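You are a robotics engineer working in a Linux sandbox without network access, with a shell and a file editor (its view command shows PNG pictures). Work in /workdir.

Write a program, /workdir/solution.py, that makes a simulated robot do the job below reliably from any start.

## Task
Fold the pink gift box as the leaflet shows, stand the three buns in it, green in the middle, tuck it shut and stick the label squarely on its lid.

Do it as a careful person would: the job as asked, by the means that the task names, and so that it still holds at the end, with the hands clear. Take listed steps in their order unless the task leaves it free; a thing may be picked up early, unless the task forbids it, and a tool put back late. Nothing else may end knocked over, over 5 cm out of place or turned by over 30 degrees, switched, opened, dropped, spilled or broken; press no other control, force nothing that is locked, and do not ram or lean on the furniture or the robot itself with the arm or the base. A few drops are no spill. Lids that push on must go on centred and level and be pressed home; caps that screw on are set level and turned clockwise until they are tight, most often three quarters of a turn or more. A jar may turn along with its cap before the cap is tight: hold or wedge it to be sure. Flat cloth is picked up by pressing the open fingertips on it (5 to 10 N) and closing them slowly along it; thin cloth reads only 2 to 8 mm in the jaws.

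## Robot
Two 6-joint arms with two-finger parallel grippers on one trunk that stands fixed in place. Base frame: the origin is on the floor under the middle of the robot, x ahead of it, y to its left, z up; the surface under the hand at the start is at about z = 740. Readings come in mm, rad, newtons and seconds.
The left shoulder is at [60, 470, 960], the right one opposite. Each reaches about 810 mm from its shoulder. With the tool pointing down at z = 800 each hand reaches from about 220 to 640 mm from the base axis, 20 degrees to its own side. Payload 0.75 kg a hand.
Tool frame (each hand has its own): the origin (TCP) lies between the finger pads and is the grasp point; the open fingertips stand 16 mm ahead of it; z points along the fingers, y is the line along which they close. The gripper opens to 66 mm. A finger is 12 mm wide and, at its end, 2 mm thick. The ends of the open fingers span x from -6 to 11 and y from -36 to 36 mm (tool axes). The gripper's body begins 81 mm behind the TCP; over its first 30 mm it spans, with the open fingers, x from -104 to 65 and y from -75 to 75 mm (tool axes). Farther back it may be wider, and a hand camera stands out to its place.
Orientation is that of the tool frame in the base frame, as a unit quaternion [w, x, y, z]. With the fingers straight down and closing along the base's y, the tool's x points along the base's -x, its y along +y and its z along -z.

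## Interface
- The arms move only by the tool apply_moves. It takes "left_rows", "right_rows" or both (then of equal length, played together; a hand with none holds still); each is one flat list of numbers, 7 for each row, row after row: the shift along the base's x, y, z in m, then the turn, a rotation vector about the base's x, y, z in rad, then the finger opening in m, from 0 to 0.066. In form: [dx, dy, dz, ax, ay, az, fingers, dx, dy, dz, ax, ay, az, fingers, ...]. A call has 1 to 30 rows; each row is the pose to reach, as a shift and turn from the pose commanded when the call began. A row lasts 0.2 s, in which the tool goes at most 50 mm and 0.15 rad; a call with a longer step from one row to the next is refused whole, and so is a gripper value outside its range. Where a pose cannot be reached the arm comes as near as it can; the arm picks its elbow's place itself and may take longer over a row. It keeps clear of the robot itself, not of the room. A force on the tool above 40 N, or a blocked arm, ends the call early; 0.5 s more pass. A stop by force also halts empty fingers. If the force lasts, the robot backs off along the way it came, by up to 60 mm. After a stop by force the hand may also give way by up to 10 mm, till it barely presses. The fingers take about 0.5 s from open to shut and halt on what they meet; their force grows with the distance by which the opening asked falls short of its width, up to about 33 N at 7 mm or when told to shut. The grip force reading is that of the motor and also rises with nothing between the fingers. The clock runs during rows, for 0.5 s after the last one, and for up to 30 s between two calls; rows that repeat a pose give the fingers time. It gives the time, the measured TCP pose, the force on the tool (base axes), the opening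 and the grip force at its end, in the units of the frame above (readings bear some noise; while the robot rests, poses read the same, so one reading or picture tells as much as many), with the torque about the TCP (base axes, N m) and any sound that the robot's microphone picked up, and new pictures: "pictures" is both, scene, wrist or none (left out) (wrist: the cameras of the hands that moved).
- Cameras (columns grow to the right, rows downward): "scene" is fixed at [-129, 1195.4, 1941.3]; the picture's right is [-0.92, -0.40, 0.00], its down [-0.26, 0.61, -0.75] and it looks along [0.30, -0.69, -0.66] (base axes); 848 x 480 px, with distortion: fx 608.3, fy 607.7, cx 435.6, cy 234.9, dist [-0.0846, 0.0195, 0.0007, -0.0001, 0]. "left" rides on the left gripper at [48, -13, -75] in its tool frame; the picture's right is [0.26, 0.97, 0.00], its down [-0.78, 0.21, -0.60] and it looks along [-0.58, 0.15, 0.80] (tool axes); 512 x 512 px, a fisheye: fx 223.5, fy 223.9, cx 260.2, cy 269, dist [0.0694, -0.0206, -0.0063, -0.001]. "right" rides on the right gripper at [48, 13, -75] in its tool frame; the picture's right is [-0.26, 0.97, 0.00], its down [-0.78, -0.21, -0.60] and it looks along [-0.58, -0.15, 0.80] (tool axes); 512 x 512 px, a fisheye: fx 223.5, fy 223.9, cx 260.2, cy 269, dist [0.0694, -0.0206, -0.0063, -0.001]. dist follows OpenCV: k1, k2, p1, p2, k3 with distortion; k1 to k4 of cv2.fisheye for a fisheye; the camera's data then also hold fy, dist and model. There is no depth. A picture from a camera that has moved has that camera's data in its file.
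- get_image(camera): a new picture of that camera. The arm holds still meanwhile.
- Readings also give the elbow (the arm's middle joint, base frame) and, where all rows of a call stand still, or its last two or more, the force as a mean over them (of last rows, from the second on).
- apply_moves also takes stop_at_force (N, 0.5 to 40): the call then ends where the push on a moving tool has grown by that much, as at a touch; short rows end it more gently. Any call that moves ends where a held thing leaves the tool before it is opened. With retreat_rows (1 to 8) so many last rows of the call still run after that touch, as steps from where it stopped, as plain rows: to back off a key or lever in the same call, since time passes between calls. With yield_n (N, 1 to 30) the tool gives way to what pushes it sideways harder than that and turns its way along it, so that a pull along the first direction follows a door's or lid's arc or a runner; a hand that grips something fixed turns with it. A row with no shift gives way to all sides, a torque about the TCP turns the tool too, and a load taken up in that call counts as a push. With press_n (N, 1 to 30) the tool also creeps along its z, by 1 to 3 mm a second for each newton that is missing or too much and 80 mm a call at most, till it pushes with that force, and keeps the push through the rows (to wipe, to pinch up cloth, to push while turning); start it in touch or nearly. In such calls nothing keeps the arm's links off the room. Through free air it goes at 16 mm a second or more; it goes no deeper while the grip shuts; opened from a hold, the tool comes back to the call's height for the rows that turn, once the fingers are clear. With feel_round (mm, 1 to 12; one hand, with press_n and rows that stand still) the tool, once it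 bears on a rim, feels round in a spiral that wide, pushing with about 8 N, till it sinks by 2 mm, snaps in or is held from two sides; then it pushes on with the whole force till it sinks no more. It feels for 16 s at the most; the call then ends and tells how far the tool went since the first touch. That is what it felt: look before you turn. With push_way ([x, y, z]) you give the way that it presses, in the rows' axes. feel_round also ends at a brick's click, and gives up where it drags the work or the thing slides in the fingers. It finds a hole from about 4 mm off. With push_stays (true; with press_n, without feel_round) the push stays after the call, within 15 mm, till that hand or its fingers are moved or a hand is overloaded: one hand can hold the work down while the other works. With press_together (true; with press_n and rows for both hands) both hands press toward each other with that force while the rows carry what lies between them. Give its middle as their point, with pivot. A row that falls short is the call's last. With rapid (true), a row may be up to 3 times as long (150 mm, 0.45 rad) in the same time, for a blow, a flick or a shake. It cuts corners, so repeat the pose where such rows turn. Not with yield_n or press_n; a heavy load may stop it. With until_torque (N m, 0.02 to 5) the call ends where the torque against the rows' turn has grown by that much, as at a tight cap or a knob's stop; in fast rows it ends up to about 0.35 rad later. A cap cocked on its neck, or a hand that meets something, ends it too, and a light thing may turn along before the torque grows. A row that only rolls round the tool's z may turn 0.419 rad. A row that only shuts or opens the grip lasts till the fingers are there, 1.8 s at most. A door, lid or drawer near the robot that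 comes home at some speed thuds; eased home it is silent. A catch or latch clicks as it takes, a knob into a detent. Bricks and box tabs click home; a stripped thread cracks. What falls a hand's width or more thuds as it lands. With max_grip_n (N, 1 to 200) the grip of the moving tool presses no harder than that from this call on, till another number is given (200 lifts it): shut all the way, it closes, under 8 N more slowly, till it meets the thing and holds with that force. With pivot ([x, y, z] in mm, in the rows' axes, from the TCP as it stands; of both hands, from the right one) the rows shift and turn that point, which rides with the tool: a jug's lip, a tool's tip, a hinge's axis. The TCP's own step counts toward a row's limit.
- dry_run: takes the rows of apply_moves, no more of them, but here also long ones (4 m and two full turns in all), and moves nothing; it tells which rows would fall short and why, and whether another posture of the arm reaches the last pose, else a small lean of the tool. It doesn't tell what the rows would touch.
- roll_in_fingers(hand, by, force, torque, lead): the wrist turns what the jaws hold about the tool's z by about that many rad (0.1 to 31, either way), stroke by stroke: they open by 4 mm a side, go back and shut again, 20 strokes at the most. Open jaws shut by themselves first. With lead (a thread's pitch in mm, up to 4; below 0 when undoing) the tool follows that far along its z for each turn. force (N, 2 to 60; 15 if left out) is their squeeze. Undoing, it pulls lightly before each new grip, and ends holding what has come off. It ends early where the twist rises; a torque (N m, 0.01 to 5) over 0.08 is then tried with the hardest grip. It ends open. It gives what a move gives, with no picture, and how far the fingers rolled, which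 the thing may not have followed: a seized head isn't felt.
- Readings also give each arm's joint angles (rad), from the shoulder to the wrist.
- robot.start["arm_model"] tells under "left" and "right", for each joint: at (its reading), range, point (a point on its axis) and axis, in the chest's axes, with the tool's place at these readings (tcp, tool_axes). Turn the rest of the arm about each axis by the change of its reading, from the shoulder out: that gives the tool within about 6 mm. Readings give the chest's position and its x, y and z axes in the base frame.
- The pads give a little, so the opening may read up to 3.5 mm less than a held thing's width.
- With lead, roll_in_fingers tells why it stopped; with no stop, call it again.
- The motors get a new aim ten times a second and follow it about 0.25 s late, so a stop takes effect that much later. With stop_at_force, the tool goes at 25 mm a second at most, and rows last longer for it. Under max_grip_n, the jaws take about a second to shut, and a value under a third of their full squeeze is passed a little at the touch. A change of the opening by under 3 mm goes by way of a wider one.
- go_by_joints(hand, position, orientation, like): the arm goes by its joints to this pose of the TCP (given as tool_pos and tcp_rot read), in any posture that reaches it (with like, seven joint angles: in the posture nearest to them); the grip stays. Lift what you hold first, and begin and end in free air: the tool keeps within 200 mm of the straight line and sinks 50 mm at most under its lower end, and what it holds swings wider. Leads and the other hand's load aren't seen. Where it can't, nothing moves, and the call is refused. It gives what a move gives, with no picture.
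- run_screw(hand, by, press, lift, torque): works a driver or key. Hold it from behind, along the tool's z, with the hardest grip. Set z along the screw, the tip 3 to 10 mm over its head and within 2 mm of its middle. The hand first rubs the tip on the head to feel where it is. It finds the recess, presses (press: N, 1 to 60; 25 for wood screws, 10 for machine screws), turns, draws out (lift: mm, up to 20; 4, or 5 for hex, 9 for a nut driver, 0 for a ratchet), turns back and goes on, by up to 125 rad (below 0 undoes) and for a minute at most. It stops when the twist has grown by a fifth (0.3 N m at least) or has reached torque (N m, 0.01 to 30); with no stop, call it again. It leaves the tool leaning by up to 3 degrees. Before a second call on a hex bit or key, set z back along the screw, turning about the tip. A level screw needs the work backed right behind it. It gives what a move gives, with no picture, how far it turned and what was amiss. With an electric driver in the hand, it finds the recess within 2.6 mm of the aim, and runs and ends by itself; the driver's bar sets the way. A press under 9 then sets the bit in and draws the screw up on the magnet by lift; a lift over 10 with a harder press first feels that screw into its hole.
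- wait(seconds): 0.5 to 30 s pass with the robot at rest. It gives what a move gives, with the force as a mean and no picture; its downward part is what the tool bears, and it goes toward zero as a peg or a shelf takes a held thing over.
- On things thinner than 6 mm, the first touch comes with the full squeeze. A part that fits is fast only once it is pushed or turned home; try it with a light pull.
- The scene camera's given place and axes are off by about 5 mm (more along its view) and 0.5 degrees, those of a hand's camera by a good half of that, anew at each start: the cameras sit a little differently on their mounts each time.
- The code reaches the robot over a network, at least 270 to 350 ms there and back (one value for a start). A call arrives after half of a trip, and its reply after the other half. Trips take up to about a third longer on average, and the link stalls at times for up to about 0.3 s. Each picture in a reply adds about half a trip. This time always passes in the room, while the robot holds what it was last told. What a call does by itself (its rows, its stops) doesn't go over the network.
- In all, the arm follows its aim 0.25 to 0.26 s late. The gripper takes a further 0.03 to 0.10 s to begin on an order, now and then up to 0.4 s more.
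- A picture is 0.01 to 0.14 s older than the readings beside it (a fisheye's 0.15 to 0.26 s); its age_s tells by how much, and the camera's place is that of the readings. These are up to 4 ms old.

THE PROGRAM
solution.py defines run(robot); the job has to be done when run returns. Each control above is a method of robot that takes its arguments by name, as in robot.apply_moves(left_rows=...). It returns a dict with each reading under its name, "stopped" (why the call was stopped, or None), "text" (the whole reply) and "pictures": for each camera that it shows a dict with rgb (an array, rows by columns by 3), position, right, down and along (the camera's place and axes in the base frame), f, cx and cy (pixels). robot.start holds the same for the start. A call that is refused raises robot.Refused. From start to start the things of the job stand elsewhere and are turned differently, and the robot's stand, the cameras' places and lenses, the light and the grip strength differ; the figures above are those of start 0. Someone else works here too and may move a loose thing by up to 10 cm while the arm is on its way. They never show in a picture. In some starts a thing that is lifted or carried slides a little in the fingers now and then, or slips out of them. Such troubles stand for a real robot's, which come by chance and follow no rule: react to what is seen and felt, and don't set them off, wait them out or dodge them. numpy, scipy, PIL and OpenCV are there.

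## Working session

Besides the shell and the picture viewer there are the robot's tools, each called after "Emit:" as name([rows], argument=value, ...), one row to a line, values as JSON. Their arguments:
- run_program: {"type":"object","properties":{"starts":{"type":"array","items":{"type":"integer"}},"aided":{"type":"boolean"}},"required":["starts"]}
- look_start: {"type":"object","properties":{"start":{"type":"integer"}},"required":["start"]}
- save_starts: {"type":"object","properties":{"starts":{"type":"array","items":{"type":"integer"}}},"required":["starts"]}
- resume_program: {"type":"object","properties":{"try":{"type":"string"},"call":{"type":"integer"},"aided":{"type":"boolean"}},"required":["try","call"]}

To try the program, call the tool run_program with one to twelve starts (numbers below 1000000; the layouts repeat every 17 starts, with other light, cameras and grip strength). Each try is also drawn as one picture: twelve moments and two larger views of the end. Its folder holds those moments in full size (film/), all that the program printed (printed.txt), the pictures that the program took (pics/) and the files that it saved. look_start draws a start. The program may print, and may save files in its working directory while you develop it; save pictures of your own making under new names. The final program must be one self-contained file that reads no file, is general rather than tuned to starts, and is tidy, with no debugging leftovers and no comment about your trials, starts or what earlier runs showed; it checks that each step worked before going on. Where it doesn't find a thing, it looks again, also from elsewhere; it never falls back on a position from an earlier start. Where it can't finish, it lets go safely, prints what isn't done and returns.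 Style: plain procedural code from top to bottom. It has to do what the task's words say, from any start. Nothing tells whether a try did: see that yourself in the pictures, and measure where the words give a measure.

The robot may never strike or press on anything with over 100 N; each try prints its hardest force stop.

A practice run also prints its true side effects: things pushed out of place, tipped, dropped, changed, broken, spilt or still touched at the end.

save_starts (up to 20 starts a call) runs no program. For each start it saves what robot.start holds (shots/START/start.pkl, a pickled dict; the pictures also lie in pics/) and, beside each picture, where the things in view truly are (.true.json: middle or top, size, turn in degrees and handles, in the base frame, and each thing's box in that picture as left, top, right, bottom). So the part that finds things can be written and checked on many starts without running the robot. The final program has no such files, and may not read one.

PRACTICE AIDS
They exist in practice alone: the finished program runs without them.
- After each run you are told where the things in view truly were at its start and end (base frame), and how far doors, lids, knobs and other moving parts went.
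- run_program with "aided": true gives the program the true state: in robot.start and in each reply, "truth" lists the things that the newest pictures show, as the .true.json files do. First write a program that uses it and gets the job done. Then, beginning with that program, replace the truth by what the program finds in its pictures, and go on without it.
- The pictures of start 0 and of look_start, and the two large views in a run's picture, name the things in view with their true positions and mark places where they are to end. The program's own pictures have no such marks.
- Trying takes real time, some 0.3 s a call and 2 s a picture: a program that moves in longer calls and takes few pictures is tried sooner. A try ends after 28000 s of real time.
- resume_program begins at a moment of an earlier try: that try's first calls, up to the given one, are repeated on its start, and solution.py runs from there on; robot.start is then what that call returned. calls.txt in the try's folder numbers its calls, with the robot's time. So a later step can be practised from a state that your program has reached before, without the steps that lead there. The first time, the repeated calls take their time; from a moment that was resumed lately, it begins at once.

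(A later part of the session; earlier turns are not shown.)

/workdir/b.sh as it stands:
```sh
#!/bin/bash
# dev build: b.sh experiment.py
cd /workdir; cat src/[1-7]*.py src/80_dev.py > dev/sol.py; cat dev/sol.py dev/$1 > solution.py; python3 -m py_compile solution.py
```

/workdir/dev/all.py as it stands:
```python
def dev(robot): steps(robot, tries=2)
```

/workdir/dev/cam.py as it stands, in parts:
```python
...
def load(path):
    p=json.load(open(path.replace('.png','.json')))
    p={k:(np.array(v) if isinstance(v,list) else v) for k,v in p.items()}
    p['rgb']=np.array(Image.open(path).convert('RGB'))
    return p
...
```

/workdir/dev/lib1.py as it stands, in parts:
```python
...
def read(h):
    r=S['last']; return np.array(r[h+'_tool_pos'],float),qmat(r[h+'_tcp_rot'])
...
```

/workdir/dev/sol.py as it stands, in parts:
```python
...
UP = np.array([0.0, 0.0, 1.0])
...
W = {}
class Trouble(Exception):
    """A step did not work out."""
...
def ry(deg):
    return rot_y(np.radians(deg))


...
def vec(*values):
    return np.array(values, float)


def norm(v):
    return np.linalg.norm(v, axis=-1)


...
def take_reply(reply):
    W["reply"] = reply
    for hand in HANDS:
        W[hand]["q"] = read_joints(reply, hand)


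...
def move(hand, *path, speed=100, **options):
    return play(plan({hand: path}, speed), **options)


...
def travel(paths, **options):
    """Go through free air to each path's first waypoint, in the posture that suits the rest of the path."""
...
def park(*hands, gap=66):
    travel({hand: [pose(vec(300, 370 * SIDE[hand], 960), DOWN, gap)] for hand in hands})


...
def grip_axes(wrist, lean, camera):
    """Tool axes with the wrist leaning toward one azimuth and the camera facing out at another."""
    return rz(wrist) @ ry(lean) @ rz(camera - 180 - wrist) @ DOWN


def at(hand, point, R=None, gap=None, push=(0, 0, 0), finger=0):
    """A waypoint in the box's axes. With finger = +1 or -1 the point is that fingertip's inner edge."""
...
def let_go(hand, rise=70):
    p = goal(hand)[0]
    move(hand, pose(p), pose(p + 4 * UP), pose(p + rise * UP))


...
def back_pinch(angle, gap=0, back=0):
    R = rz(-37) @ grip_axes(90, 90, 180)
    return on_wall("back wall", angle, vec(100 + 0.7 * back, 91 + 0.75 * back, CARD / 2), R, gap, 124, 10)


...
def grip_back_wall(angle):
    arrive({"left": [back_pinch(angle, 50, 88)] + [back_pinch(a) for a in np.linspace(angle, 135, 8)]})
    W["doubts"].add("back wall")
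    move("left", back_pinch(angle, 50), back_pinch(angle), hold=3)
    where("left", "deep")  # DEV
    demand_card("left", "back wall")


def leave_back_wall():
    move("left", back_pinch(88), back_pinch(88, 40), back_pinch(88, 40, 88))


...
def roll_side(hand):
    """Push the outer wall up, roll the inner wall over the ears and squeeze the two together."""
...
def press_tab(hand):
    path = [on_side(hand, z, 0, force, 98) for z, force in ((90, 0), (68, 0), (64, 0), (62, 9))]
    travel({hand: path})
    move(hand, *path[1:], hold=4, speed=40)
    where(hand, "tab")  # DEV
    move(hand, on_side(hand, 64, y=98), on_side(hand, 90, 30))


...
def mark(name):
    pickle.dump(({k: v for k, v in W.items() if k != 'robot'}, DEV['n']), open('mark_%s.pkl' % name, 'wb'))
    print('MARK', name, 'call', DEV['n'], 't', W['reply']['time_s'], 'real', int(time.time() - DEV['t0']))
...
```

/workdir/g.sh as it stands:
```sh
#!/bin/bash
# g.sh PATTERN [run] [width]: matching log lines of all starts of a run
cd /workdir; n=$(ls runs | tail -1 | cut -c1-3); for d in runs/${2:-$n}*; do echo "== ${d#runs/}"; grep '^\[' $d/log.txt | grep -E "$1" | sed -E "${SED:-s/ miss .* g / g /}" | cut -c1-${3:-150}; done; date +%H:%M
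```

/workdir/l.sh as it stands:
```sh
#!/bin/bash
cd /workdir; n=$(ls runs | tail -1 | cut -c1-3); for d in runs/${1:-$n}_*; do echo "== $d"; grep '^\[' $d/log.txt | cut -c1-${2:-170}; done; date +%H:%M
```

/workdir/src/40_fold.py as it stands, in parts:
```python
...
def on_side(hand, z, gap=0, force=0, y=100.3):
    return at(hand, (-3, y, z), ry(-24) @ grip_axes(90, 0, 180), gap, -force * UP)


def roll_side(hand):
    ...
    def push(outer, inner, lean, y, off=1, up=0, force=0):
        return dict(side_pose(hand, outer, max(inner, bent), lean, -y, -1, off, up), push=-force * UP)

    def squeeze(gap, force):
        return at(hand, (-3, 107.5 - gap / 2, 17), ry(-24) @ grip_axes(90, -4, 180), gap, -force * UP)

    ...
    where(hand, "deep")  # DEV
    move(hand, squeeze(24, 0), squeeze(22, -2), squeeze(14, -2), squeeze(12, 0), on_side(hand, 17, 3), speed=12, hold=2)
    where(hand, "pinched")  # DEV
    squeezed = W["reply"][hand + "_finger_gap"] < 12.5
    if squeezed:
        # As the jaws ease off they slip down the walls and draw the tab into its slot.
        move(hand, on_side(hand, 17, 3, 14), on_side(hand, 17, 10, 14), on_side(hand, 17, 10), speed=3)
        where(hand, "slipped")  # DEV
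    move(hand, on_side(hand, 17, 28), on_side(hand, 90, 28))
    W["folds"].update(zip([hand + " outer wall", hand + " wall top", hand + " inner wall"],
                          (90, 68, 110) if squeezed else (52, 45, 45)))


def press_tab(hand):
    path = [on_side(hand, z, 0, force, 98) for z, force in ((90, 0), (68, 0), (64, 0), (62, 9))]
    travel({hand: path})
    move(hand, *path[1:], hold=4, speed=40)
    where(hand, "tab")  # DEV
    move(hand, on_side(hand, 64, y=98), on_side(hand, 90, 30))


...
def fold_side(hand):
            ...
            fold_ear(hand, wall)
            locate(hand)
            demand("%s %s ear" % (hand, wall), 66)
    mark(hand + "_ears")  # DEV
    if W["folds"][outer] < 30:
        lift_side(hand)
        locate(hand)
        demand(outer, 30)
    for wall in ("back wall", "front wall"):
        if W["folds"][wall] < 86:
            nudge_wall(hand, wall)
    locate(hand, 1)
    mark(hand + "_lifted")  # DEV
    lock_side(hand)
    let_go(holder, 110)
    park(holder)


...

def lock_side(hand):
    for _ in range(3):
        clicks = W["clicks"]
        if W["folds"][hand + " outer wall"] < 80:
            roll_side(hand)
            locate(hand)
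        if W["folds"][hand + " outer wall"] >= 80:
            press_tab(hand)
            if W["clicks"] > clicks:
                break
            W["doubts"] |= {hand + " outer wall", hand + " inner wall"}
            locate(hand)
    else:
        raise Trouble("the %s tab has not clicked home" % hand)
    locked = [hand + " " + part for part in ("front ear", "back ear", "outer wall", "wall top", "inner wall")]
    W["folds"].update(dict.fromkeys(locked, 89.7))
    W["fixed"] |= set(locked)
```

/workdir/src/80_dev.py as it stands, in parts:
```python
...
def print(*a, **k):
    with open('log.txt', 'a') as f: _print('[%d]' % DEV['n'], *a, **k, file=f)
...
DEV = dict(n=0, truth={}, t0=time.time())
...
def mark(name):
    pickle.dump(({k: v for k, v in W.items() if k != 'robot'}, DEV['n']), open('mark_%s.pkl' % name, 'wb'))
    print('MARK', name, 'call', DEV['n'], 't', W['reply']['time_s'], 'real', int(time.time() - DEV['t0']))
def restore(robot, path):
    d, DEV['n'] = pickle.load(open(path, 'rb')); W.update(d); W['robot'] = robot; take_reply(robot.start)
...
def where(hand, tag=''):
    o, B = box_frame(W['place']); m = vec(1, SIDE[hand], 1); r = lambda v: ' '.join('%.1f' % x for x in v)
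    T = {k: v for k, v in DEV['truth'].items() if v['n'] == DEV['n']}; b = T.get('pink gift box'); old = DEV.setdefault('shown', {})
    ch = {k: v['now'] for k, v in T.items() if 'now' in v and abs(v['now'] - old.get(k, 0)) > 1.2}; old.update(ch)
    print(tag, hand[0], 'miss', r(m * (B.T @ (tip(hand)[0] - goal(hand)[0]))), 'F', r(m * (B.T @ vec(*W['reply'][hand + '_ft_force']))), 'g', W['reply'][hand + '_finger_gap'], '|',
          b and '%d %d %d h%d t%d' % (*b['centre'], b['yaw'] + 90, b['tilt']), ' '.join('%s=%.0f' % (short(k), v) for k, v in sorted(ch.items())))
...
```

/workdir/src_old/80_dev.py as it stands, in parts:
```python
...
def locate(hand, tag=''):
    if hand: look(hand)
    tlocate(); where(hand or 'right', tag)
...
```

View /workdir/runs/055_start1/film.png

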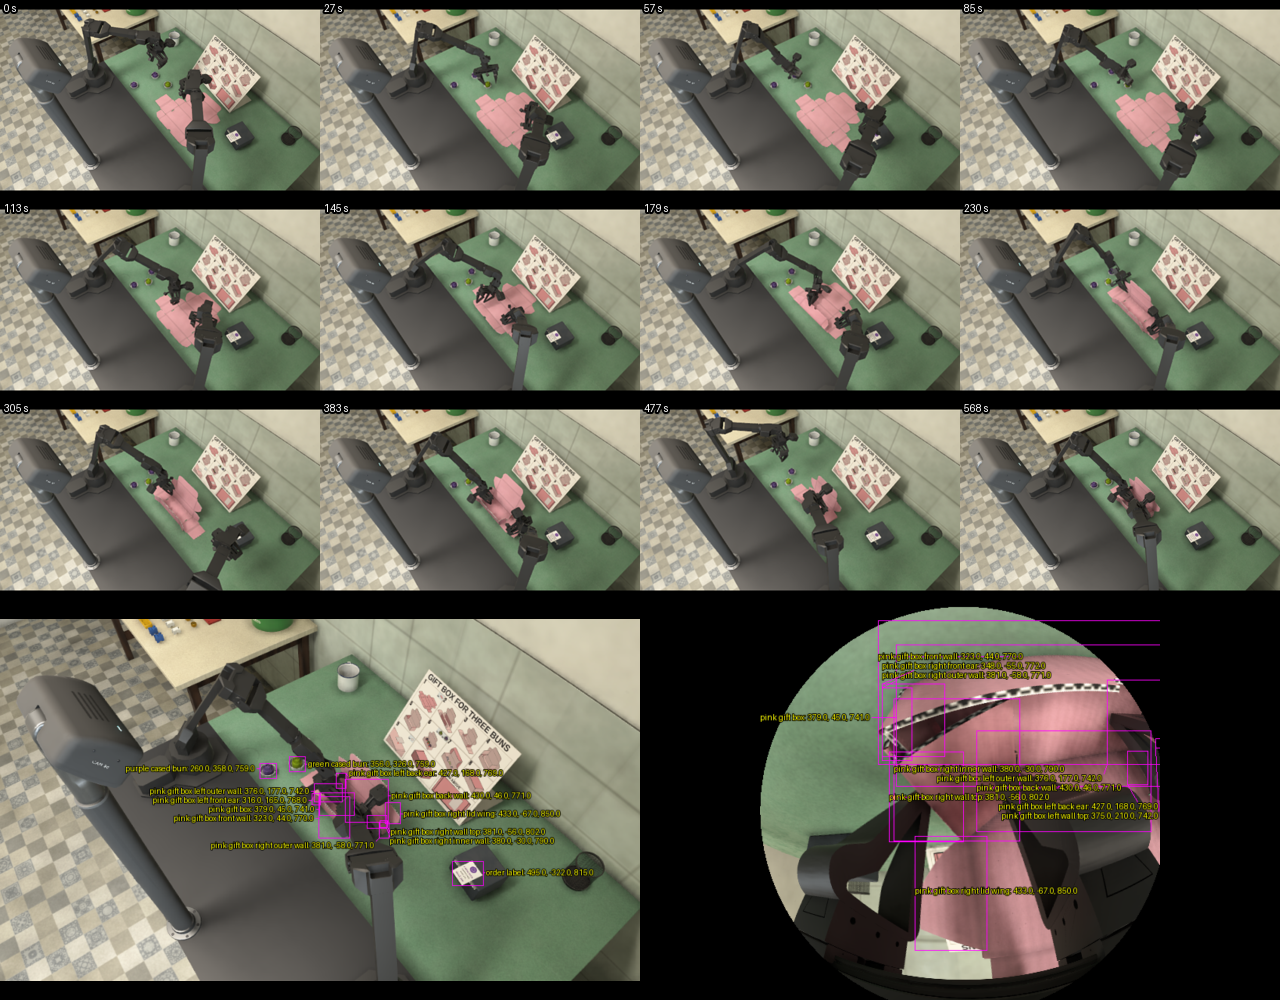

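```bash
cd /workdir && ./g.sh 'MARK right_lifted' 055 && cat > dev/e32.py <<'EOF'
def dev(robot):
    auto_resume(robot)
    let_go("left",110); grip_back_wall(W['folds']['back wall'])
    move("left", back_pinch(84), dict(back_pinch(84), push=-6*UP), dict(back_pinch(92), push=-6*UP)); where('left','held')
    locate('right',1)
    roll_side('right'); locate('right')
    if W['folds']['right outer wall']>80: press_tab('right')
    print('clicks',W['clicks']); leave_back_wall(); locate('right',1); where('right')
EOF
cat >> src/80_dev.py <<'EOF'
def auto_resume(robot):
    """Find the logged call that this resumed try begins at."""
    import glob
    t, p = robot.start['time_s'], robot.start['left_tool_pos']
    for d in sorted(glob.glob('/workdir/runs/%s*/log.pkl' % open('/workdir/dev/from.txt').read().strip())):
        with open(d, 'rb') as f:
            while True:
                try: x = pickle.load(f)
                except EOFError: break
                if abs(x.get('time_s', -9) - t) < 0.6 and norm(vec(*x['left_tool_pos']) - p) < 1.5 and norm(vec(*x['right_tool_pos']) - robot.start['right_tool_pos']) < 1.5:
                    W.update(x['W']); W.update(x['arms'], place=x['place'], robot=robot); DEV['n'] = x['n']; take_reply(robot.start)
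                    for m in glob.glob(d[:-7] + 'mark_*.pkl'):
                        if pickle.load(open(m, 'rb'))[1] == x['n']: restore(robot, m)
                    print('resumed', d[14:-8], x['n']); return
    raise Trouble('no such moment')
EOF
python3 - <<'EOF'
import re
s=open('/workdir/src/80_dev.py').read()
s=s.replace("open('mark_%s.pkl' % name, 'wb')","open('mark_%s_%d.pkl' % (name, DEV['n']), 'wb')")
open('/workdir/src/80_dev.py','w').write(s)
EOF
echo 055 > dev/from.txt; ./b.sh e32.py; ls -la runs/055_start1/log.pkl; df -h /workdir | tail -1
```

```text
== 055_start0
[184] MARK right_lifted call 184 t 496.0 real 502
[227] MARK right_lifted call 227 t 620.0 real 603
== 055_start1
[151] MARK right_lifted call 151 t 429.3 real 451
[185] MARK right_lifted call 185 t 535.2 real 544
== 055_start2
[159] MARK right_lifted call 159 t 437.6 real 454
[193] MARK right_lifted call 193 t 544.1 real 547
== 055_start3
[147] MARK right_lifted call 147 t 424.9 real 438
[181] MARK right_lifted call 181 t 533.1 real 530
== 055_start4
[149] MARK right_lifted call 149 t 421.6 real 420
[191] MARK right_lifted call 191 t 550.9 real 533
06:20
-rw-r--r-- 1 agent agent 45422618 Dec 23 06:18 runs/055_start1/log.pkl
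/dev/vda        252G   17G   66G  20% /
```

Emit:
resume_program(try="055_start1", call=151, aided=true)

```text
start 1: the program ran to its end; ended at 480 s after 20 calls; force stops 0; side effects: none; picture: runs/056_start1/film.png
truly, at the start (base frame, mm): pink gift box middle [357.0, -48.0, 741.0], turned -89.0 degrees; purple cased bun middle [260.0, 358.0, 759.0], turned -86.0 degrees; green cased bun middle [447.0, 227.0, 759.0], turned -66.0 degrees; purple cased bun middle [426.0, 346.0, 759.0], turned 41.0 degrees; order label middle [495.0, -322.0, 815.0], turned -100.0 degrees; pink gift box front wall middle [277.0, -50.0, 741.0], turned to 0.0 degrees (shut 90.0, open 0.0); pink gift box left inner wall middle [352.0, 148.0, 741.0], turned to -0.0 degrees (shut 90.0, open 0.0); pink gift box right outer wall middle [360.0, -181.0, 741.0], turned to -0.0 degrees (shut 90.0, open 0.0); pink gift box back wall middle [438.0, -46.0, 741.0], turned to -0.0 degrees (shut 90.0, open 0.0); pink gift box right front ear middle [281.0, -173.0, 741.0], turned to -0.0 degrees (shut 90.0, open 0.0); pink gift box left wall top middle [353.0, 116.0, 741.0], turned to -0.0 degrees (shut 90.0, open 0.0); pink gift box right back ear middle [439.0, -169.0, 741.0], turned to 0.0 degrees (shut 90.0, open 0.0); pink gift box right wall top middle [361.0, -213.0, 741.0], turned to -0.0 degrees (shut 90.0, open 0.0); pink gift box left outer wall middle [354.0, 84.0, 741.0], turned to -0.0 degrees (shut 90.0, open 0.0); pink gift box right inner wall middle [362.0, -245.0, 741.0], turned to -0.0 degrees (shut 90.0, open 0.0); pink gift box left front ear middle [275.0, 72.0, 741.0], turned to -0.0 degrees (shut 90.0, open 0.0)
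truly, at the end (base frame, mm): pink gift box middle [373.0, 36.0, 741.0], turned -90.0 degrees; purple cased bun middle [260.0, 358.0, 759.0], turned -86.0 degrees; green cased bun middle [356.0, 326.0, 759.0], turned -58.0 degrees; purple cased bun middle [427.0, 387.0, 759.0], turned 40.0 degrees; order label middle [495.0, -322.0, 815.0], turned -100.0 degrees; pink gift box left lid wing middle [423.0, 150.0, 850.0], turned to -0.6 degrees (shut 90.0, open 0.0); pink gift box right wall top middle [374.0, -64.0, 800.0], turned to 85.4 degrees (shut 90.0, open 0.0); pink gift box right lid wing middle [424.0, -76.0, 850.0], turned to 0.5 degrees (shut 90.0, open 0.0); pink gift box left back ear middle [424.0, 159.0, 769.0], turned to -1.8 degrees (shut 90.0, open 0.0); pink gift box right front ear middle [341.0, -64.0, 772.0], turned to 89.6 degrees (shut 90.0, open 0.0); pink gift box right outer wall middle [374.0, -67.0, 771.0], turned to 89.5 degrees (shut 90.0, open 0.0); pink gift box right inner wall middle [374.0, -60.0, 772.0], turned to 93.8 degrees (shut 90.0, open 0.0); pink gift box left wall top middle [372.0, 201.0, 742.0], turned to 0.2 degrees (shut 90.0, open 0.0); pink gift box left inner wall middle [372.0, 233.0, 742.0], turned to 0.0 degrees (shut 90.0, open 0.0); pink gift box left outer wall middle [372.0, 169.0, 742.0], turned to 0.4 degrees (shut 90.0, open 0.0); pink gift box right back ear middle [402.0, -63.0, 769.0], turned to 89.4 degrees (shut 90.0, open 0.0)
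truly, parts that move: pink gift box front wall turns from 90 (shut) to 0 (open) degrees: 0 at the start, 0 to 149.2 on the way, 82.9 at the end; pink gift box left inner wall turns from 90 (shut) to 0 (open) degrees: -0 at the start, -0 to 0.1 on the way, 0 at the end; pink gift box right outer wall turns from 90 (shut) to 0 (open) degrees: -0 at the start, -1.1 to 93 on the way, 89.5 at the end; pink gift box back wall turns from 90 (shut) to 0 (open) degrees: -0 at the start, -0.5 to 143.5 on the way, 91 at the end; pink gift box right front ear turns from 90 (shut) to 0 (open) degrees: -0 at the start, -30.6 to 143.6 on the way, 89.6 at the end; pink gift box left wall top turns from 90 (shut) to 0 (open) degrees: -0 at the start, -0 to 0.2 on the way, 0.2 at the end; pink gift box right back ear turns from 90 (shut) to 0 (open) degrees: 0 at the start, -4.9 to 134.5 on the way, 89.4 at the end; pink gift box right wall top turns from 90 (shut) to 0 (open) degrees: -0 at the start, -0.2 to 97.9 on the way, 85.4 at the end
```

```bash
cd /workdir && ./l.sh | cut -c1-200
```

```text
== runs/056_start1
[150] resumed 055_start1 150
[155] deep l miss -0.8 -1.6 2.1 F -3.3 1.9 3.6 g 2.2 | 374 40 742 h0 t0 BW=86 FW=88 LFE=-14 RFE=84 RIW=25 RWT=15
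[156] held l miss 0.7 -2.4 1.8 F 1.5 -0.7 8.1 g 2.4 | 374 40 742 h0 t0 BW=89
[158] see r 1 q0.82 [370  43   0] err [-0.2 -0.1 -0. ] s0.7 FW=88/88~1 BW=90/90~1
[160] deep r miss -4.8 -2.3 0.4 F -0.8 -2.5 0.5 g 26.4 | 374 40 741 h0 t0 RBE=89 RFE=89 RIW=62 ROW=89 RWT=98
[161] pinched r miss 0.2 -1.3 2.0 F 2.5 -3.8 -0.1 g 8.4 | 378 40 741 h1 t0 BW=91 RIW=110 RWT=70
[162] slipped r miss -6.0 3.6 -6.8 F -1.1 0.3 -3.6 g 10.0 | 374 35 742 h1 t0 FW=83 LBE=-3 RIW=101 RWT=79
[164] see r 1 q0.67 [369  41   1] err [-0.4  2.  -0.1] s0.7 RBE=79/90~3 ROW=89/90~1 RIW=111/100~3
[166] apply_moves {'heard': 'click'}
[166] tab r miss 0.2 0.1 1.2 F -0.1 -0.8 16.6 g 0.0 | 373 36 741 h0 t0 RFE=91 RIW=95 RWT=84
[167] clicks 1
[170] see r 1 q0.78 [369  40   1] err [-0.5  1.1  0.3] s0.6 RBE=79/89~3 RIW=111/94~3
[170]  r miss -0.6 0.3 0.9 F 2.9 -4.7 -2.0 g 66.0 | 373 36 741 h0 t0 
[170] real 408
06:28
```

```bash
cd /workdir && python3 - <<'EOF'
s=open('src/40_fold.py').read()
a=s.index('    def squeeze(gap, force):'); b=s.index('    move(hand, on_side(hand, 17, 28), on_side(hand, 90, 28))')
new='''    def squeeze(gap, z, force):
        return at(hand, (-3, 107.5 - gap / 2, z), ry(-24) @ grip_axes(90, -4, 180), gap, -force * UP)

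    path = [push(outer, bent, 34, 300, 12, 40), push(outer, bent, 34, 300, 10), push(outer, bent, 34, 300, 2),
            push((outer + 80) / 2, (bent + 66) / 2, 30, 300, 2), push(80, 66, 24, 135), push(86, 80, 20, 120),
            push(86, 95, 15, 112), push(87, 110, 10, 108, force=1), push(87, 125, 4, 107.5, force=2),
            push(87, 140, 0, 107.5, 0.5, force=2.5), squeeze(28, 24, 3), squeeze(26, 23, 3)]
    travel({hand: path})
    W["doubts"] |= {hand + " outer wall", hand + " inner wall"}
    move(hand, *path[1:], speed=50)
    where(hand, "deep")  # DEV
    # As the jaws close they slide down the walls and draw the tab into its slot.
    move(hand, squeeze(18, 19, 4), speed=12)
    where(hand, "18")  # DEV
    move(hand, squeeze(13, 16, 5), speed=12)
    where(hand, "13")  # DEV
    move(hand, on_side(hand, 12, 9.5, 6), speed=6)
    where(hand, "9.5")  # DEV
    move(hand, on_side(hand, 11, 6, 9), speed=6)
    where(hand, "pinched")  # DEV
    move(hand, on_side(hand, 11, 6))
    squeezed = W["reply"][hand + "_finger_gap"] < 12.5
'''
s=s[:a]+new+s[b:].replace('on_side(hand, 17, 28), on_side(hand, 90, 28)','on_side(hand, 11, 28), on_side(hand, 90, 28)')
open('src/40_fold.py','w').write(s)
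EOF
./b.sh e32.py
```

```text
(no output)
```

Emit:
resume_program(try="055_start1", call=151, aided=true)

```text
start 1: the program ran to its end; ended at 483 s after 23 calls; force stops 0; side effects: none; picture: runs/057_start1/film.png
truly, at the start (base frame, mm): pink gift box middle [357.0, -48.0, 741.0], turned -89.0 degrees; purple cased bun middle [260.0, 358.0, 759.0], turned -86.0 degrees; green cased bun middle [447.0, 227.0, 759.0], turned -66.0 degrees; purple cased bun middle [426.0, 346.0, 759.0], turned 41.0 degrees; order label middle [495.0, -322.0, 815.0], turned -100.0 degrees; pink gift box front wall middle [277.0, -50.0, 741.0], turned to 0.0 degrees (shut 90.0, open 0.0); pink gift box left inner wall middle [352.0, 148.0, 741.0], turned to -0.0 degrees (shut 90.0, open 0.0); pink gift box right outer wall middle [360.0, -181.0, 741.0], turned to -0.0 degrees (shut 90.0, open 0.0); pink gift box back wall middle [438.0, -46.0, 741.0], turned to -0.0 degrees (shut 90.0, open 0.0); pink gift box right front ear middle [281.0, -173.0, 741.0], turned to -0.0 degrees (shut 90.0, open 0.0); pink gift box left wall top middle [353.0, 116.0, 741.0], turned to -0.0 degrees (shut 90.0, open 0.0); pink gift box right back ear middle [439.0, -169.0, 741.0], turned to 0.0 degrees (shut 90.0, open 0.0); pink gift box right wall top middle [361.0, -213.0, 741.0], turned to -0.0 degrees (shut 90.0, open 0.0); pink gift box left outer wall middle [354.0, 84.0, 741.0], turned to -0.0 degrees (shut 90.0, open 0.0); pink gift box right inner wall middle [362.0, -245.0, 741.0], turned to -0.0 degrees (shut 90.0, open 0.0); pink gift box left front ear middle [275.0, 72.0, 741.0], turned to -0.0 degrees (shut 90.0, open 0.0)
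truly, at the end (base frame, mm): pink gift box middle [375.0, 40.0, 742.0], turned -90.0 degrees; purple cased bun middle [260.0, 358.0, 759.0], turned -86.0 degrees; green cased bun middle [356.0, 326.0, 759.0], turned -58.0 degrees; purple cased bun middle [427.0, 387.0, 759.0], turned 40.0 degrees; order label middle [495.0, -322.0, 815.0], turned -100.0 degrees; pink gift box left lid wing middle [425.0, 153.0, 850.0], turned to -1.2 degrees (shut 90.0, open 0.0); pink gift box right wall top middle [376.0, -60.0, 799.0], turned to 94.9 degrees (shut 90.0, open 0.0); pink gift box right lid wing middle [426.0, -73.0, 850.0], turned to 0.5 degrees (shut 90.0, open 0.0); pink gift box left back ear middle [426.0, 163.0, 769.0], turned to 0.4 degrees (shut 90.0, open 0.0); pink gift box right front ear middle [345.0, -60.0, 771.0], turned to 89.4 degrees (shut 90.0, open 0.0); pink gift box right outer wall middle [376.0, -64.0, 771.0], turned to 89.5 degrees (shut 90.0, open 0.0); pink gift box right inner wall middle [376.0, -56.0, 771.0], turned to 84.4 degrees (shut 90.0, open 0.0); pink gift box left wall top middle [374.0, 205.0, 742.0], turned to 0.2 degrees (shut 90.0, open 0.0); pink gift box left inner wall middle [374.0, 236.0, 742.0], turned to 0.0 degrees (shut 90.0, open 0.0); pink gift box left outer wall middle [375.0, 173.0, 742.0], turned to 0.3 degrees (shut 90.0, open 0.0); pink gift box right back ear middle [405.0, -60.0, 769.0], turned to 89.4 degrees (shut 90.0, open 0.0)
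truly, parts that move: pink gift box front wall turns from 90 (shut) to 0 (open) degrees: 0 at the start, 0 to 88.6 on the way, 85.6 at the end; pink gift box left inner wall turns from 90 (shut) to 0 (open) degrees: -0 at the start, -0 to -0 on the way, 0 at the end; pink gift box right outer wall turns from 90 (shut) to 0 (open) degrees: -0 at the start, -0 to 90.4 on the way, 89.5 at the end; pink gift box back wall turns from 90 (shut) to 0 (open) degrees: -0 at the start, -0 to 90.8 on the way, 90.8 at the end; pink gift box right front ear turns from 90 (shut) to 0 (open) degrees: -0 at the start, -0 to 90 on the way, 89.4 at the end; pink gift box left wall top turns from 90 (shut) to 0 (open) degrees: -0 at the start, -0 to 0.2 on the way, 0.2 at the end; pink gift box right back ear turns from 90 (shut) to 0 (open) degrees: 0 at the start, 0 to 90 on the way, 89.4 at the end; pink gift box right wall top turns from 90 (shut) to 0 (open) degrees: -0 at the start, -0 to 97.8 on the way, 94.9 at the end
```

```bash
cd /workdir && ./l.sh | cut -c1-200
```

```text
== runs/057_start1
[150] resumed 055_start1 150
[155] deep l miss -1.5 -1.7 1.5 F -2.3 1.1 2.8 g 2.2 | 373 41 742 h0 t0 BW=85 FW=88 LBE=1 LFE=-14 RFE=84 RIW=25 RWT=15
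[156] held l miss 0.1 -2.2 1.5 F 2.4 -0.7 5.8 g 2.4 | 374 40 742 h0 t0 BW=90
[158] see r 1 q0.81 [370  43   0] err [-0.8  0.5 -0.1] s0.7 FW=88/88~1 BW=90/90~1
[160] deep r miss -4.2 -0.6 -1.9 F -0.6 0.1 1.3 g 26.8 | 374 40 742 h0 t0 RBE=89 RFE=89 RIW=62 ROW=89 RWT=98
[161] 18 r miss -3.5 -3.7 2.3 F 0.7 -4.3 4.0 g 20.8 | 375 40 741 h0 t0 RIW=79 RWT=85
[162] 13 r miss -2.8 -4.8 5.2 F -2.5 0.3 10.5 g 16.6 | 375 40 741 h0 t0 RIW=96 ROW=90 RWT=74
[163] 9.5 r miss -1.3 -1.2 3.2 F -0.6 -1.4 6.7 g 10.6 | 375 40 741 h0 t0 RIW=108 RWT=70
[164] apply_moves {'heard': 'click'}
[164] pinched r miss -0.9 -0.6 -0.6 F -1.5 -0.1 15.7 g 9.0 | 375 40 741 h0 t0 FW=86 RIW=99 RWT=82
[167] see r 1 q0.75 [371  44   1] err [-0.5  1.4  0.2] s0.5 RBE=78/90~2 ROW=89/90~1 RIW=110/98~4
[169] tab r miss 0.5 -0.9 -0.0 F 0.7 -3.0 16.8 g 0.0 | 375 40 741 h0 t0 RIW=84 RWT=95
[170] clicks 1
[173] see r 1 q0.79 [372  44   1] err [0.8 1.2 0.2] s0.6 RBE=78/89~3 RIW=110/84~3
[173]  r miss 0.4 -1.2 1.5 F 1.8 -4.5 -0.4 g 66.0 | 375 40 742 h0 t0 
[173] real 49
06:30
```

```bash
cd /workdir && python3 - <<'EOF'
s=open('src/40_fold.py').read()
a=s.index('    move(hand, squeeze(18, 19, 4), speed=12)'); b=s.index('def press_tab')
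s=s[:a]+'''    move(hand, squeeze(18, 19, 4), squeeze(13, 16, 5), speed=12, hold=2)
    move(hand, on_side(hand, 12, 9.5, 6), speed=6)
    move(hand, on_side(hand, 11, 6, 9), speed=6, hold=1)
    where(hand, "pinched")  # DEV
    move(hand, on_side(hand, 11, 6), on_side(hand, 11, 28), on_side(hand, 90, 28))
    W["folds"].update({hand + " outer wall": 90, hand + " wall top": 75, hand + " inner wall": 104})


'''+s[b:]
a=s.index('    for wall in ("back wall", "front wall"):\n        if W["folds"][wall] < 86'); b=s.index('def lock_side')
s=s[:a]+'''    if hand == "right":
        square_walls()
    mark(hand + "_lifted")  # DEV
    lock_side(hand)
    if hand == "right":
        leave_back_wall()
    else:
        let_go(holder, 110)
    park(holder)


def square_walls():
    """Folding an ear tips its wall outward, but the first side only locks over walls that stand square."""
    nudge = [at("right", (x, 70, z), ry(-6) @ grip_axes(90, 15, 90), 0, (force, 0, 0)) for x, z, force in
             ((-80, 130, 0), (-80, 48, 0), (-60, 48, 0), (-57, 48, 1.2))]
    travel({"right": nudge})
    move("right", *nudge[1:], nudge[-1], nudge[-1], *nudge[::-1], speed=70)
    W["folds"]["front wall"] = 88
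    let_go("left", 110)
    angle = W["folds"]["back wall"]
    grip_back_wall(angle)
    move("left", *[dict(back_pinch(a), push=-6 * UP) for a in np.linspace(angle, 92, 6)])
    where("left", "held")  # DEV
    W["folds"]["back wall"] = 90
    locate("right", 1)


'''+s[b:]
a=s.index('def lock_side'); b=s.index('    locked = [')
s=s[:a]+'''def lock_side(hand):
    outer = hand + " outer wall"
    for _ in range(3):
        clicks = W["clicks"]
        if W["folds"][outer] < 80:
            roll_side(hand)
            locate(hand)
        if W["folds"][outer] >= 80:
            press_tab(hand)
            if W["clicks"] > clicks:
                break
            W["doubts"] |= {outer, hand + " inner wall"}
            locate(hand)
    else:
        raise Trouble("the %s tab has not clicked home" % hand)
'''+s[b:]
open('src/40_fold.py','w').write(s)
EOF
./b.sh all.py; cat src/50_buns.py src/60_lid.py
```

```text
# ---------------------------------------------------------------- buns

def over_table(hand, x, y):
    """A pose from which a hand's camera looks straight down on a place."""
    return pose(vec(x, y - 40 * SIDE[hand], 925), aim(-90 * SIDE[hand], 0), 66)


def survey_buns(count):
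    """Find so many buns on the table, outside the box."""
    found = []
    for x, y in ((430, 310), (330, 390), (520, 370), (480, 190), (320, 200), (420, 500)):
        travel({"left": [over_table("left", x, y)]})
        for colour, p, plain in find_buns(look("left"), level_grid(190, 730, 40, 600, TABLE + RIM, 2)):
            boxed = (np.abs(in_box("left", p)[:2]) < (60, 110)).all()
            if plain > 0.25 and not boxed and all(norm(p - other) > 35 for _, other in found):
                found.append((colour, p))
        print("buns", found)  # DEV
        if len(found) >= count:
            W["buns"] = found
            return
    raise Trouble("only %d of %d buns are seen standing on the table" % (len(found), count))


def at_bun(p, heading, up=0, gap=66, force=0):
    """A waypoint with the pads on the rim of the case of a bun that stands at p."""
    return pose(p + vec(4 * cos(heading), 4 * sin(heading), 12.5 + up), aim(heading, 27), gap, -force * UP)


def bun_heading(p):
    """The heading from which the hand best reaches a bun's place on the table."""
    things, best = obstacles("left"), (-np.inf, None)
    for heading in range(-150, 121, 10):
        points = [at_bun(p, heading, up) for up in (0, 50, 100)]
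        for q in postures("left", points[0]["p"], points[0]["R"]):
            rows = [joints_for("left", point["p"], point["R"], q) for point in points]
            if all(row is not None and row[4] * q[4] > 0 for row in rows):
                room = min(min((row - Q_LOW).min(), (Q_HIGH - row).min(), abs(row[4])) for row in rows)
                best = max(best, (min(clearance("left", q, things), 15) + 50 * min(room, 0.3) - abs(heading) / 60, heading))
    if best[1] is None:
        raise Trouble("a bun's place is out of reach")
    return best[1]


def holds_bun():
    return W["left"]["gap"] == 30 and W["reply"]["left_finger_gap"] > 34


def pick_bun(k, up):
    """Grip the k-th bun on the table by its case and lift it."""
    colour, p = W["buns"].pop(k)
    heading = bun_heading(p)
    travel({"left": [at_bun(p, heading, z) for z in (70, 35, 0)]})
    for _ in range(4):
        move("left", at_bun(p, heading, 35))
        settle("left", within=1.2)
        near = [q for seen, q, plain in find_buns(look("left"), plane_grid(p + RIM * UP, np.eye(3), 70, 70, 1.5))
                if seen == colour and plain > 0.2 and norm(q - p) < 32]
        print("bun at", p, [q - p for q in near])  # DEV
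        if not near:
            raise Trouble("a bun is no longer where it was")
        off, p = norm(near[0] - p), near[0]
        if off < 8:
            break
    move("left", at_bun(p, heading, 28), at_bun(p, heading), speed=60)
    move("left", at_bun(p, heading, 0, 30), hold=4, max_grip_n=7)
    where("left", "gripped")  # DEV
    move("left", at_bun(p, heading, up, 30))
    if not holds_bun():
        raise Trouble("a bun is not between the fingers")


def stand_bun(p, heading, up):
    path = [at_bun(p, heading, z, 30) for z in (up, min(up, 45), 4, -1)]
    travel({"left": path})
    if not holds_bun():
        raise Trouble("a bun has slipped from the fingers")
    move("left", path[1])
    settle("left", within=1.0)
    reply = move("left", *path[2:], speed=40)
    where("left", "down")  # DEV
    gap = reply["left_finger_gap"] + 2.5
    move("left", at_bun(p, heading, -1, gap), hold=2, max_grip_n=200)
    move("left", at_bun(p, heading, 9, gap), at_bun(p, heading, 25, gap + 4), at_bun(p, heading, max(up, 60), gap + 4), speed=50)


def in_the_way(p):
    return p[1] < W["side y"] + (325 if 380 < p[0] < 600 else 262)


def clear_buns():
    """Stand the buns that would be in the way of the folding farther out on the table."""
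    for _ in range(4):
        survey_buns(3)
        near = [k for k, (_, p) in enumerate(W["buns"]) if in_the_way(p)]
        if not near:
            return
        k = max(near, key=lambda k: W["buns"][k][1][1])
        p, others = W["buns"][k][1], [q for j, (_, q) in enumerate(W["buns"]) if j != k]
        spots = [vec(x, y, TABLE) for x in range(270, 581, 10) for y in range(320, 461, 10)]
        spot = min((q for q in spots if not any(in_the_way(q + (x, -14, 0)) for x in (-14, 14))
                    and all(norm(q - other) > 90 for other in others)), key=lambda q: norm(q - p))
        pick_bun(k, 50)
        stand_bun(spot, bun_heading(spot), 50)
    raise Trouble("the buns are still in the way")


def boxed_buns():
    """Look into the box: the buns in it from right to left, each as y and colour."""
    travel({"left": [at_bun(at("left", (-8, 0, CARD))["p"], W["place"][2], 105)]})
    locate("left")
    travel({"left": [at_bun(at("left", (-8, 0, CARD))["p"], W["place"][2], 105)]})
    origin, B = box_frame(W["place"])
    buns = find_buns(look("left"), plane_grid(origin + (CARD + RIM) * UP, B, 60, 110, 1.5))
    print("boxed", [(c, in_box("left", p), round(s, 2)) for c, p, s in buns]); tbuns()  # DEV
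    return sorted((in_box("left", p)[1], colour) for colour, p, plain in buns if plain > 0.2)


def spread_buns(y):
    """Part the two outer buns with the backs of the fingers."""
    p, heading = at("left", (1, y, CARD))["p"], W["place"][2]
    move("left", at_bun(p, heading, 60, 0), at_bun(p, heading, 0, 0))
    settle("left")
    p = at("left", (1, 0, CARD))["p"]
    move("left", at_bun(p, heading, 0, 53), speed=20, hold=1)
    move("left", at_bun(p, heading, 0, 40), at_bun(p, heading, 95, 40))


def close_up_bun(y):
    """Nudge an outer bun toward the middle, out of the way of the lid's wing."""
    s = np.sign(y)
    R = ry(-27) @ grip_axes(90, -12 * s, 180)
    move("left", *[at("left", (4, s * y, z), R, 0) for y, z in ((abs(y) + 10, 95), (abs(y) + 23, 31))])
    settle("left")
    move("left", *[at("left", (4, s * y, z), R, 0) for y, z in ((77, 31), (80, 34), (68, 95))], speed=30)


TRAY_PLACE = vec(326, 0, 15)


def box_buns():
    park("right")
    for _ in range(10):
        place_tray("left", TRAY_PLACE, 20, 7)
        buns = boxed_buns()
        ys, colours = [y for y, _ in buns], [colour for _, colour in buns]
        if colours == ["purple", "green", "purple"]:
            if max(-ys[0], ys[2]) < 60:
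                return
            close_up_bun(max(ys, key=abs))
        elif "green" in colours:
            raise Trouble("the green bun is not in the middle")
        elif len(ys) == 2 and (ys[1] - ys[0] < 108 or abs(sum(ys)) > 14):
            spread_buns(np.mean(ys))
        else:
            colour, y = ("green", np.mean(ys)) if len(ys) == 2 else ("purple", 43 if ys and ys[0] < 0 else -43)
            if len(W["buns"]) != 3 - len(ys):
                survey_buns(3 - len(ys))
            pick_bun([seen for seen, _ in W["buns"]].index(colour), 70)
            stand_bun(at("left", (1, y, CARD))["p"], W["place"][2], 85)
    raise Trouble("the buns do not stand in a row")


# ---------------------------------------------------------------- the lid

WINGS = ("left lid wing", "right lid wing")


def both_hands(waypoint, *steps):
    return {hand: [waypoint(hand, *step) for step in steps] for hand in HANDS}


def wing_pinch(hand, angle, gap=0, back=0):
    R = rz(angle) @ grip_axes(90, 60, 90)
    point = vec(52.5, 92, 116) + rz(angle) @ vec(0, 21, 0) - back * R[:, 2]
    return with_folds(hand, {"left lid wing": angle}, at(hand, point, R, gap))


def wing_squeeze(hand, angle, out=0):
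    """One finger behind the upright lid, the other on the wing's outside."""
    point = vec(52.5, 92 + out, 116) + rz(angle) @ vec(np.interp(angle, (30, 90), (3.5, 1.5)), 37, 0)
    R = grip_axes(90, 65, 90)
    gap = np.interp(angle, (80, 105), (61, 54)) - point[0]
    force = np.interp(angle, (45, 90, 140), (0, 1.6, 2.2)) * (out == 0)
    return with_folds(hand, {"left lid wing": angle}, at(hand, point, R, gap, (0, -force, 0), -np.sign(R[0, 1])))


def bend_wings():
    arrive(both_hands(wing_pinch, (0, 50, 60), (0,), (45,), (88,)))
    W["doubts"] |= set(WINGS)
    move_both(both_hands(wing_pinch, (0, 50), (0,)), hold=3)
    where("left", "wings pinched"); where("right")  # DEV
    move_both(both_hands(wing_pinch, *zip(np.linspace(0, 88, 12))), hold=10)
    where("left", "wings bent"); where("right")  # DEV
    move_both(both_hands(wing_pinch, *zip(np.linspace(88, 48, 6)), (48, 30), (48, 30), (48, 30, 55)))
    W["folds"].update(dict.fromkeys(WINGS, 47))


def crease_wings(peak=142):
    start = min(W["folds"][wing] for wing in WINGS)
    paths = both_hands(wing_squeeze, (start, 35), (start, 8), *zip(np.linspace(start, peak, 12)))
    arrive(paths)
    W["doubts"] |= set(WINGS)
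    move_both(paths, speed=40)
    where("left", "wings squeezed"); where("right")  # DEV
    rest(6)
    R = grip_axes(90, 65, 90)
    move_both({hand: [wing_squeeze(hand, a, 1) for a in np.linspace(peak, 100, 4)]
               + [at(hand, (27, y, 116), R, 66) for y in (100, 160)] for hand in HANDS}, speed=60)
    W["folds"].update(dict.fromkeys(WINGS, 87))


def flap_pinch(angle, gap=0, back=0):
    R = ry(-angle) @ grip_axes(90, 57, 90)
    point = vec(52.5 + angle / 15, 0, 158.5) + ry(-angle) @ vec(0, 0, 27) - back * R[:, 2]
    return with_folds("right", {"tuck flap": angle}, at("right", point, R, gap, -UP * (gap == 0) * angle / 20))


def bend_flap(peak=100):
    arrive({"right": [flap_pinch(0, 50, 60)] + [flap_pinch(a) for a in np.linspace(0, peak, 5)]})
    W["doubts"].add("tuck flap")
    move("right", flap_pinch(0, 50), flap_pinch(0), hold=3)
    where("right", "flap pinched")  # DEV
    move("right", *[flap_pinch(a) for a in np.linspace(0, peak, 12)], hold=5)
    where("right", "flap bent")  # DEV
    move("right", *[flap_pinch(a) for a in np.linspace(peak, 54, 6)], flap_pinch(54, 1), flap_pinch(54, 30), flap_pinch(54, 30),
         flap_pinch(54, 30, 60))
    W["folds"]["tuck flap"] = 50


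def lid_axes(lid, lean):
    return ry(-lean) @ grip_axes(90, max(32 - lid / 2, 4), 90)


def lid_cage(lid, flap, reach=39, off=0):
    """The right hand astride the lid's front corner: one fingertip on the tuck flap, one on the lid."""
    folds = {"back wall": 90, "lid": lid, "tuck flap": flap}
    R = lid_axes(lid, np.clip(lid + flap / 2 - 86, -6, 26))
    front = -np.sign(R[0, 1])
    (shift, P), L = panel_frame("tuck flap", folds), panel_frame("lid", folds)[1]
    point = shift + P @ vec(208.5 + reach, 0, -1.5)
    gap = ((point - vec(51.5, 0, 60)) @ L[:, 2] + 3) / max(front * R[:, 1] @ L[:, 2], 0.1)
    push = P[:, 2] * max(flap - 52, 0) / 18 + L[:, 2] * lid / 35
    return with_folds("right", folds, at("right", point - off * P[:, 2], R, np.clip(gap + max(40 - lid, 0), 0, 66), push, front))


def on_lid(lid, lean, gap, press=0, off=0):
    folds = {"back wall": 90, "lid": lid, "tuck flap": 100}
    (shift, P), R = panel_frame("lid", folds), lid_axes(lid, lean)
    return with_folds("right", folds, at("right", shift + P @ vec(176, 0, -1.5 - off), R, gap, P[:, 2] * press, np.sign(R[0, 1])))


def back_stop(force=0, off=0):
    return at("left", (57 + off, 8, 48 + off), grip_axes(44, 58, 330), 0, (-force, 0, 0))


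def shut_lid():
    lid, flap = W["folds"]["lid"], W["folds"]["tuck flap"]
    down = [lid_cage(lid, flap, 25, off) for off in (20, 6)]
    down += [lid_cage(*step) for step in np.linspace((lid, flap, 25), (53, flap + 16, 36), 8)]
    travel({"left": [back_stop(0, 30), back_stop()]})
    move("left", back_stop())
    arrive({"right": down + [lid_cage(69, 103)]})
    W["doubts"] |= {"lid", "tuck flap"}
    move("right", *down[1:], speed=50)
    where("right", "lid down")  # DEV
    for steps in (np.linspace((53, flap + 16, 36), (54, 107, 39), 7), np.linspace((54, 107, 39), (69, 105, 30), 4)):
        move_both({"right": [lid_cage(*step) for step in steps],
                   "left": [back_stop(max(step[1] - 75, 0) / 16) for step in steps]}, speed=40)
        where("right", "tuck"); where("left")  # DEV
    gap = W["right"]["gap"]
    move_both({"right": [on_lid(a, lean, gap, 3) for a, lean in ((72, 16), (76, 5), (82, -3), (90, -5))]
               + [on_lid(91, -5, gap, 5)], "left": [back_stop()]}, speed=40)
    where("right", "shut")  # DEV
    rest(8)
    move_both({"right": [on_lid(90, -5, gap, 0, off) for off in (0, 10, 70)],
               "left": [back_stop(0, off) for off in (0, 5, 40)]}, speed=50)
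    W["folds"].update({"lid": 91, "tuck flap": 88})


def fold_lid():
    """Bend the tuck flap and both wings of the upright lid."""
    if max(W["folds"][wing] for wing in WINGS) < 20:
        place_tray("left", TRAY_PLACE, 28, 8)
    if W["folds"]["tuck flap"] < 35:
        park("left")
        bend_flap()
        locate("right")
        demand("tuck flap", 35)
    if min(W["folds"][wing] for wing in WINGS) < 30:
        bend_wings()
        locate_wings()
        for wing in WINGS:
            demand(wing, 30)
    if min(W["folds"][wing] for wing in WINGS) < 78:
        crease_wings()
        locate_wings()
        for wing in WINGS:
            demand(wing, 78)


def locate_wings():
    for hand in HANDS:
        W["doubts"] = {hand + " lid wing"}
        locate(hand, 1)


def tuck_lid():
    if W["folds"]["lid"] < 30:
        shut_lid()
        W["doubts"] = {"lid"}
        park("left")
        locate("right", 2)
    demand("lid", 86)
```

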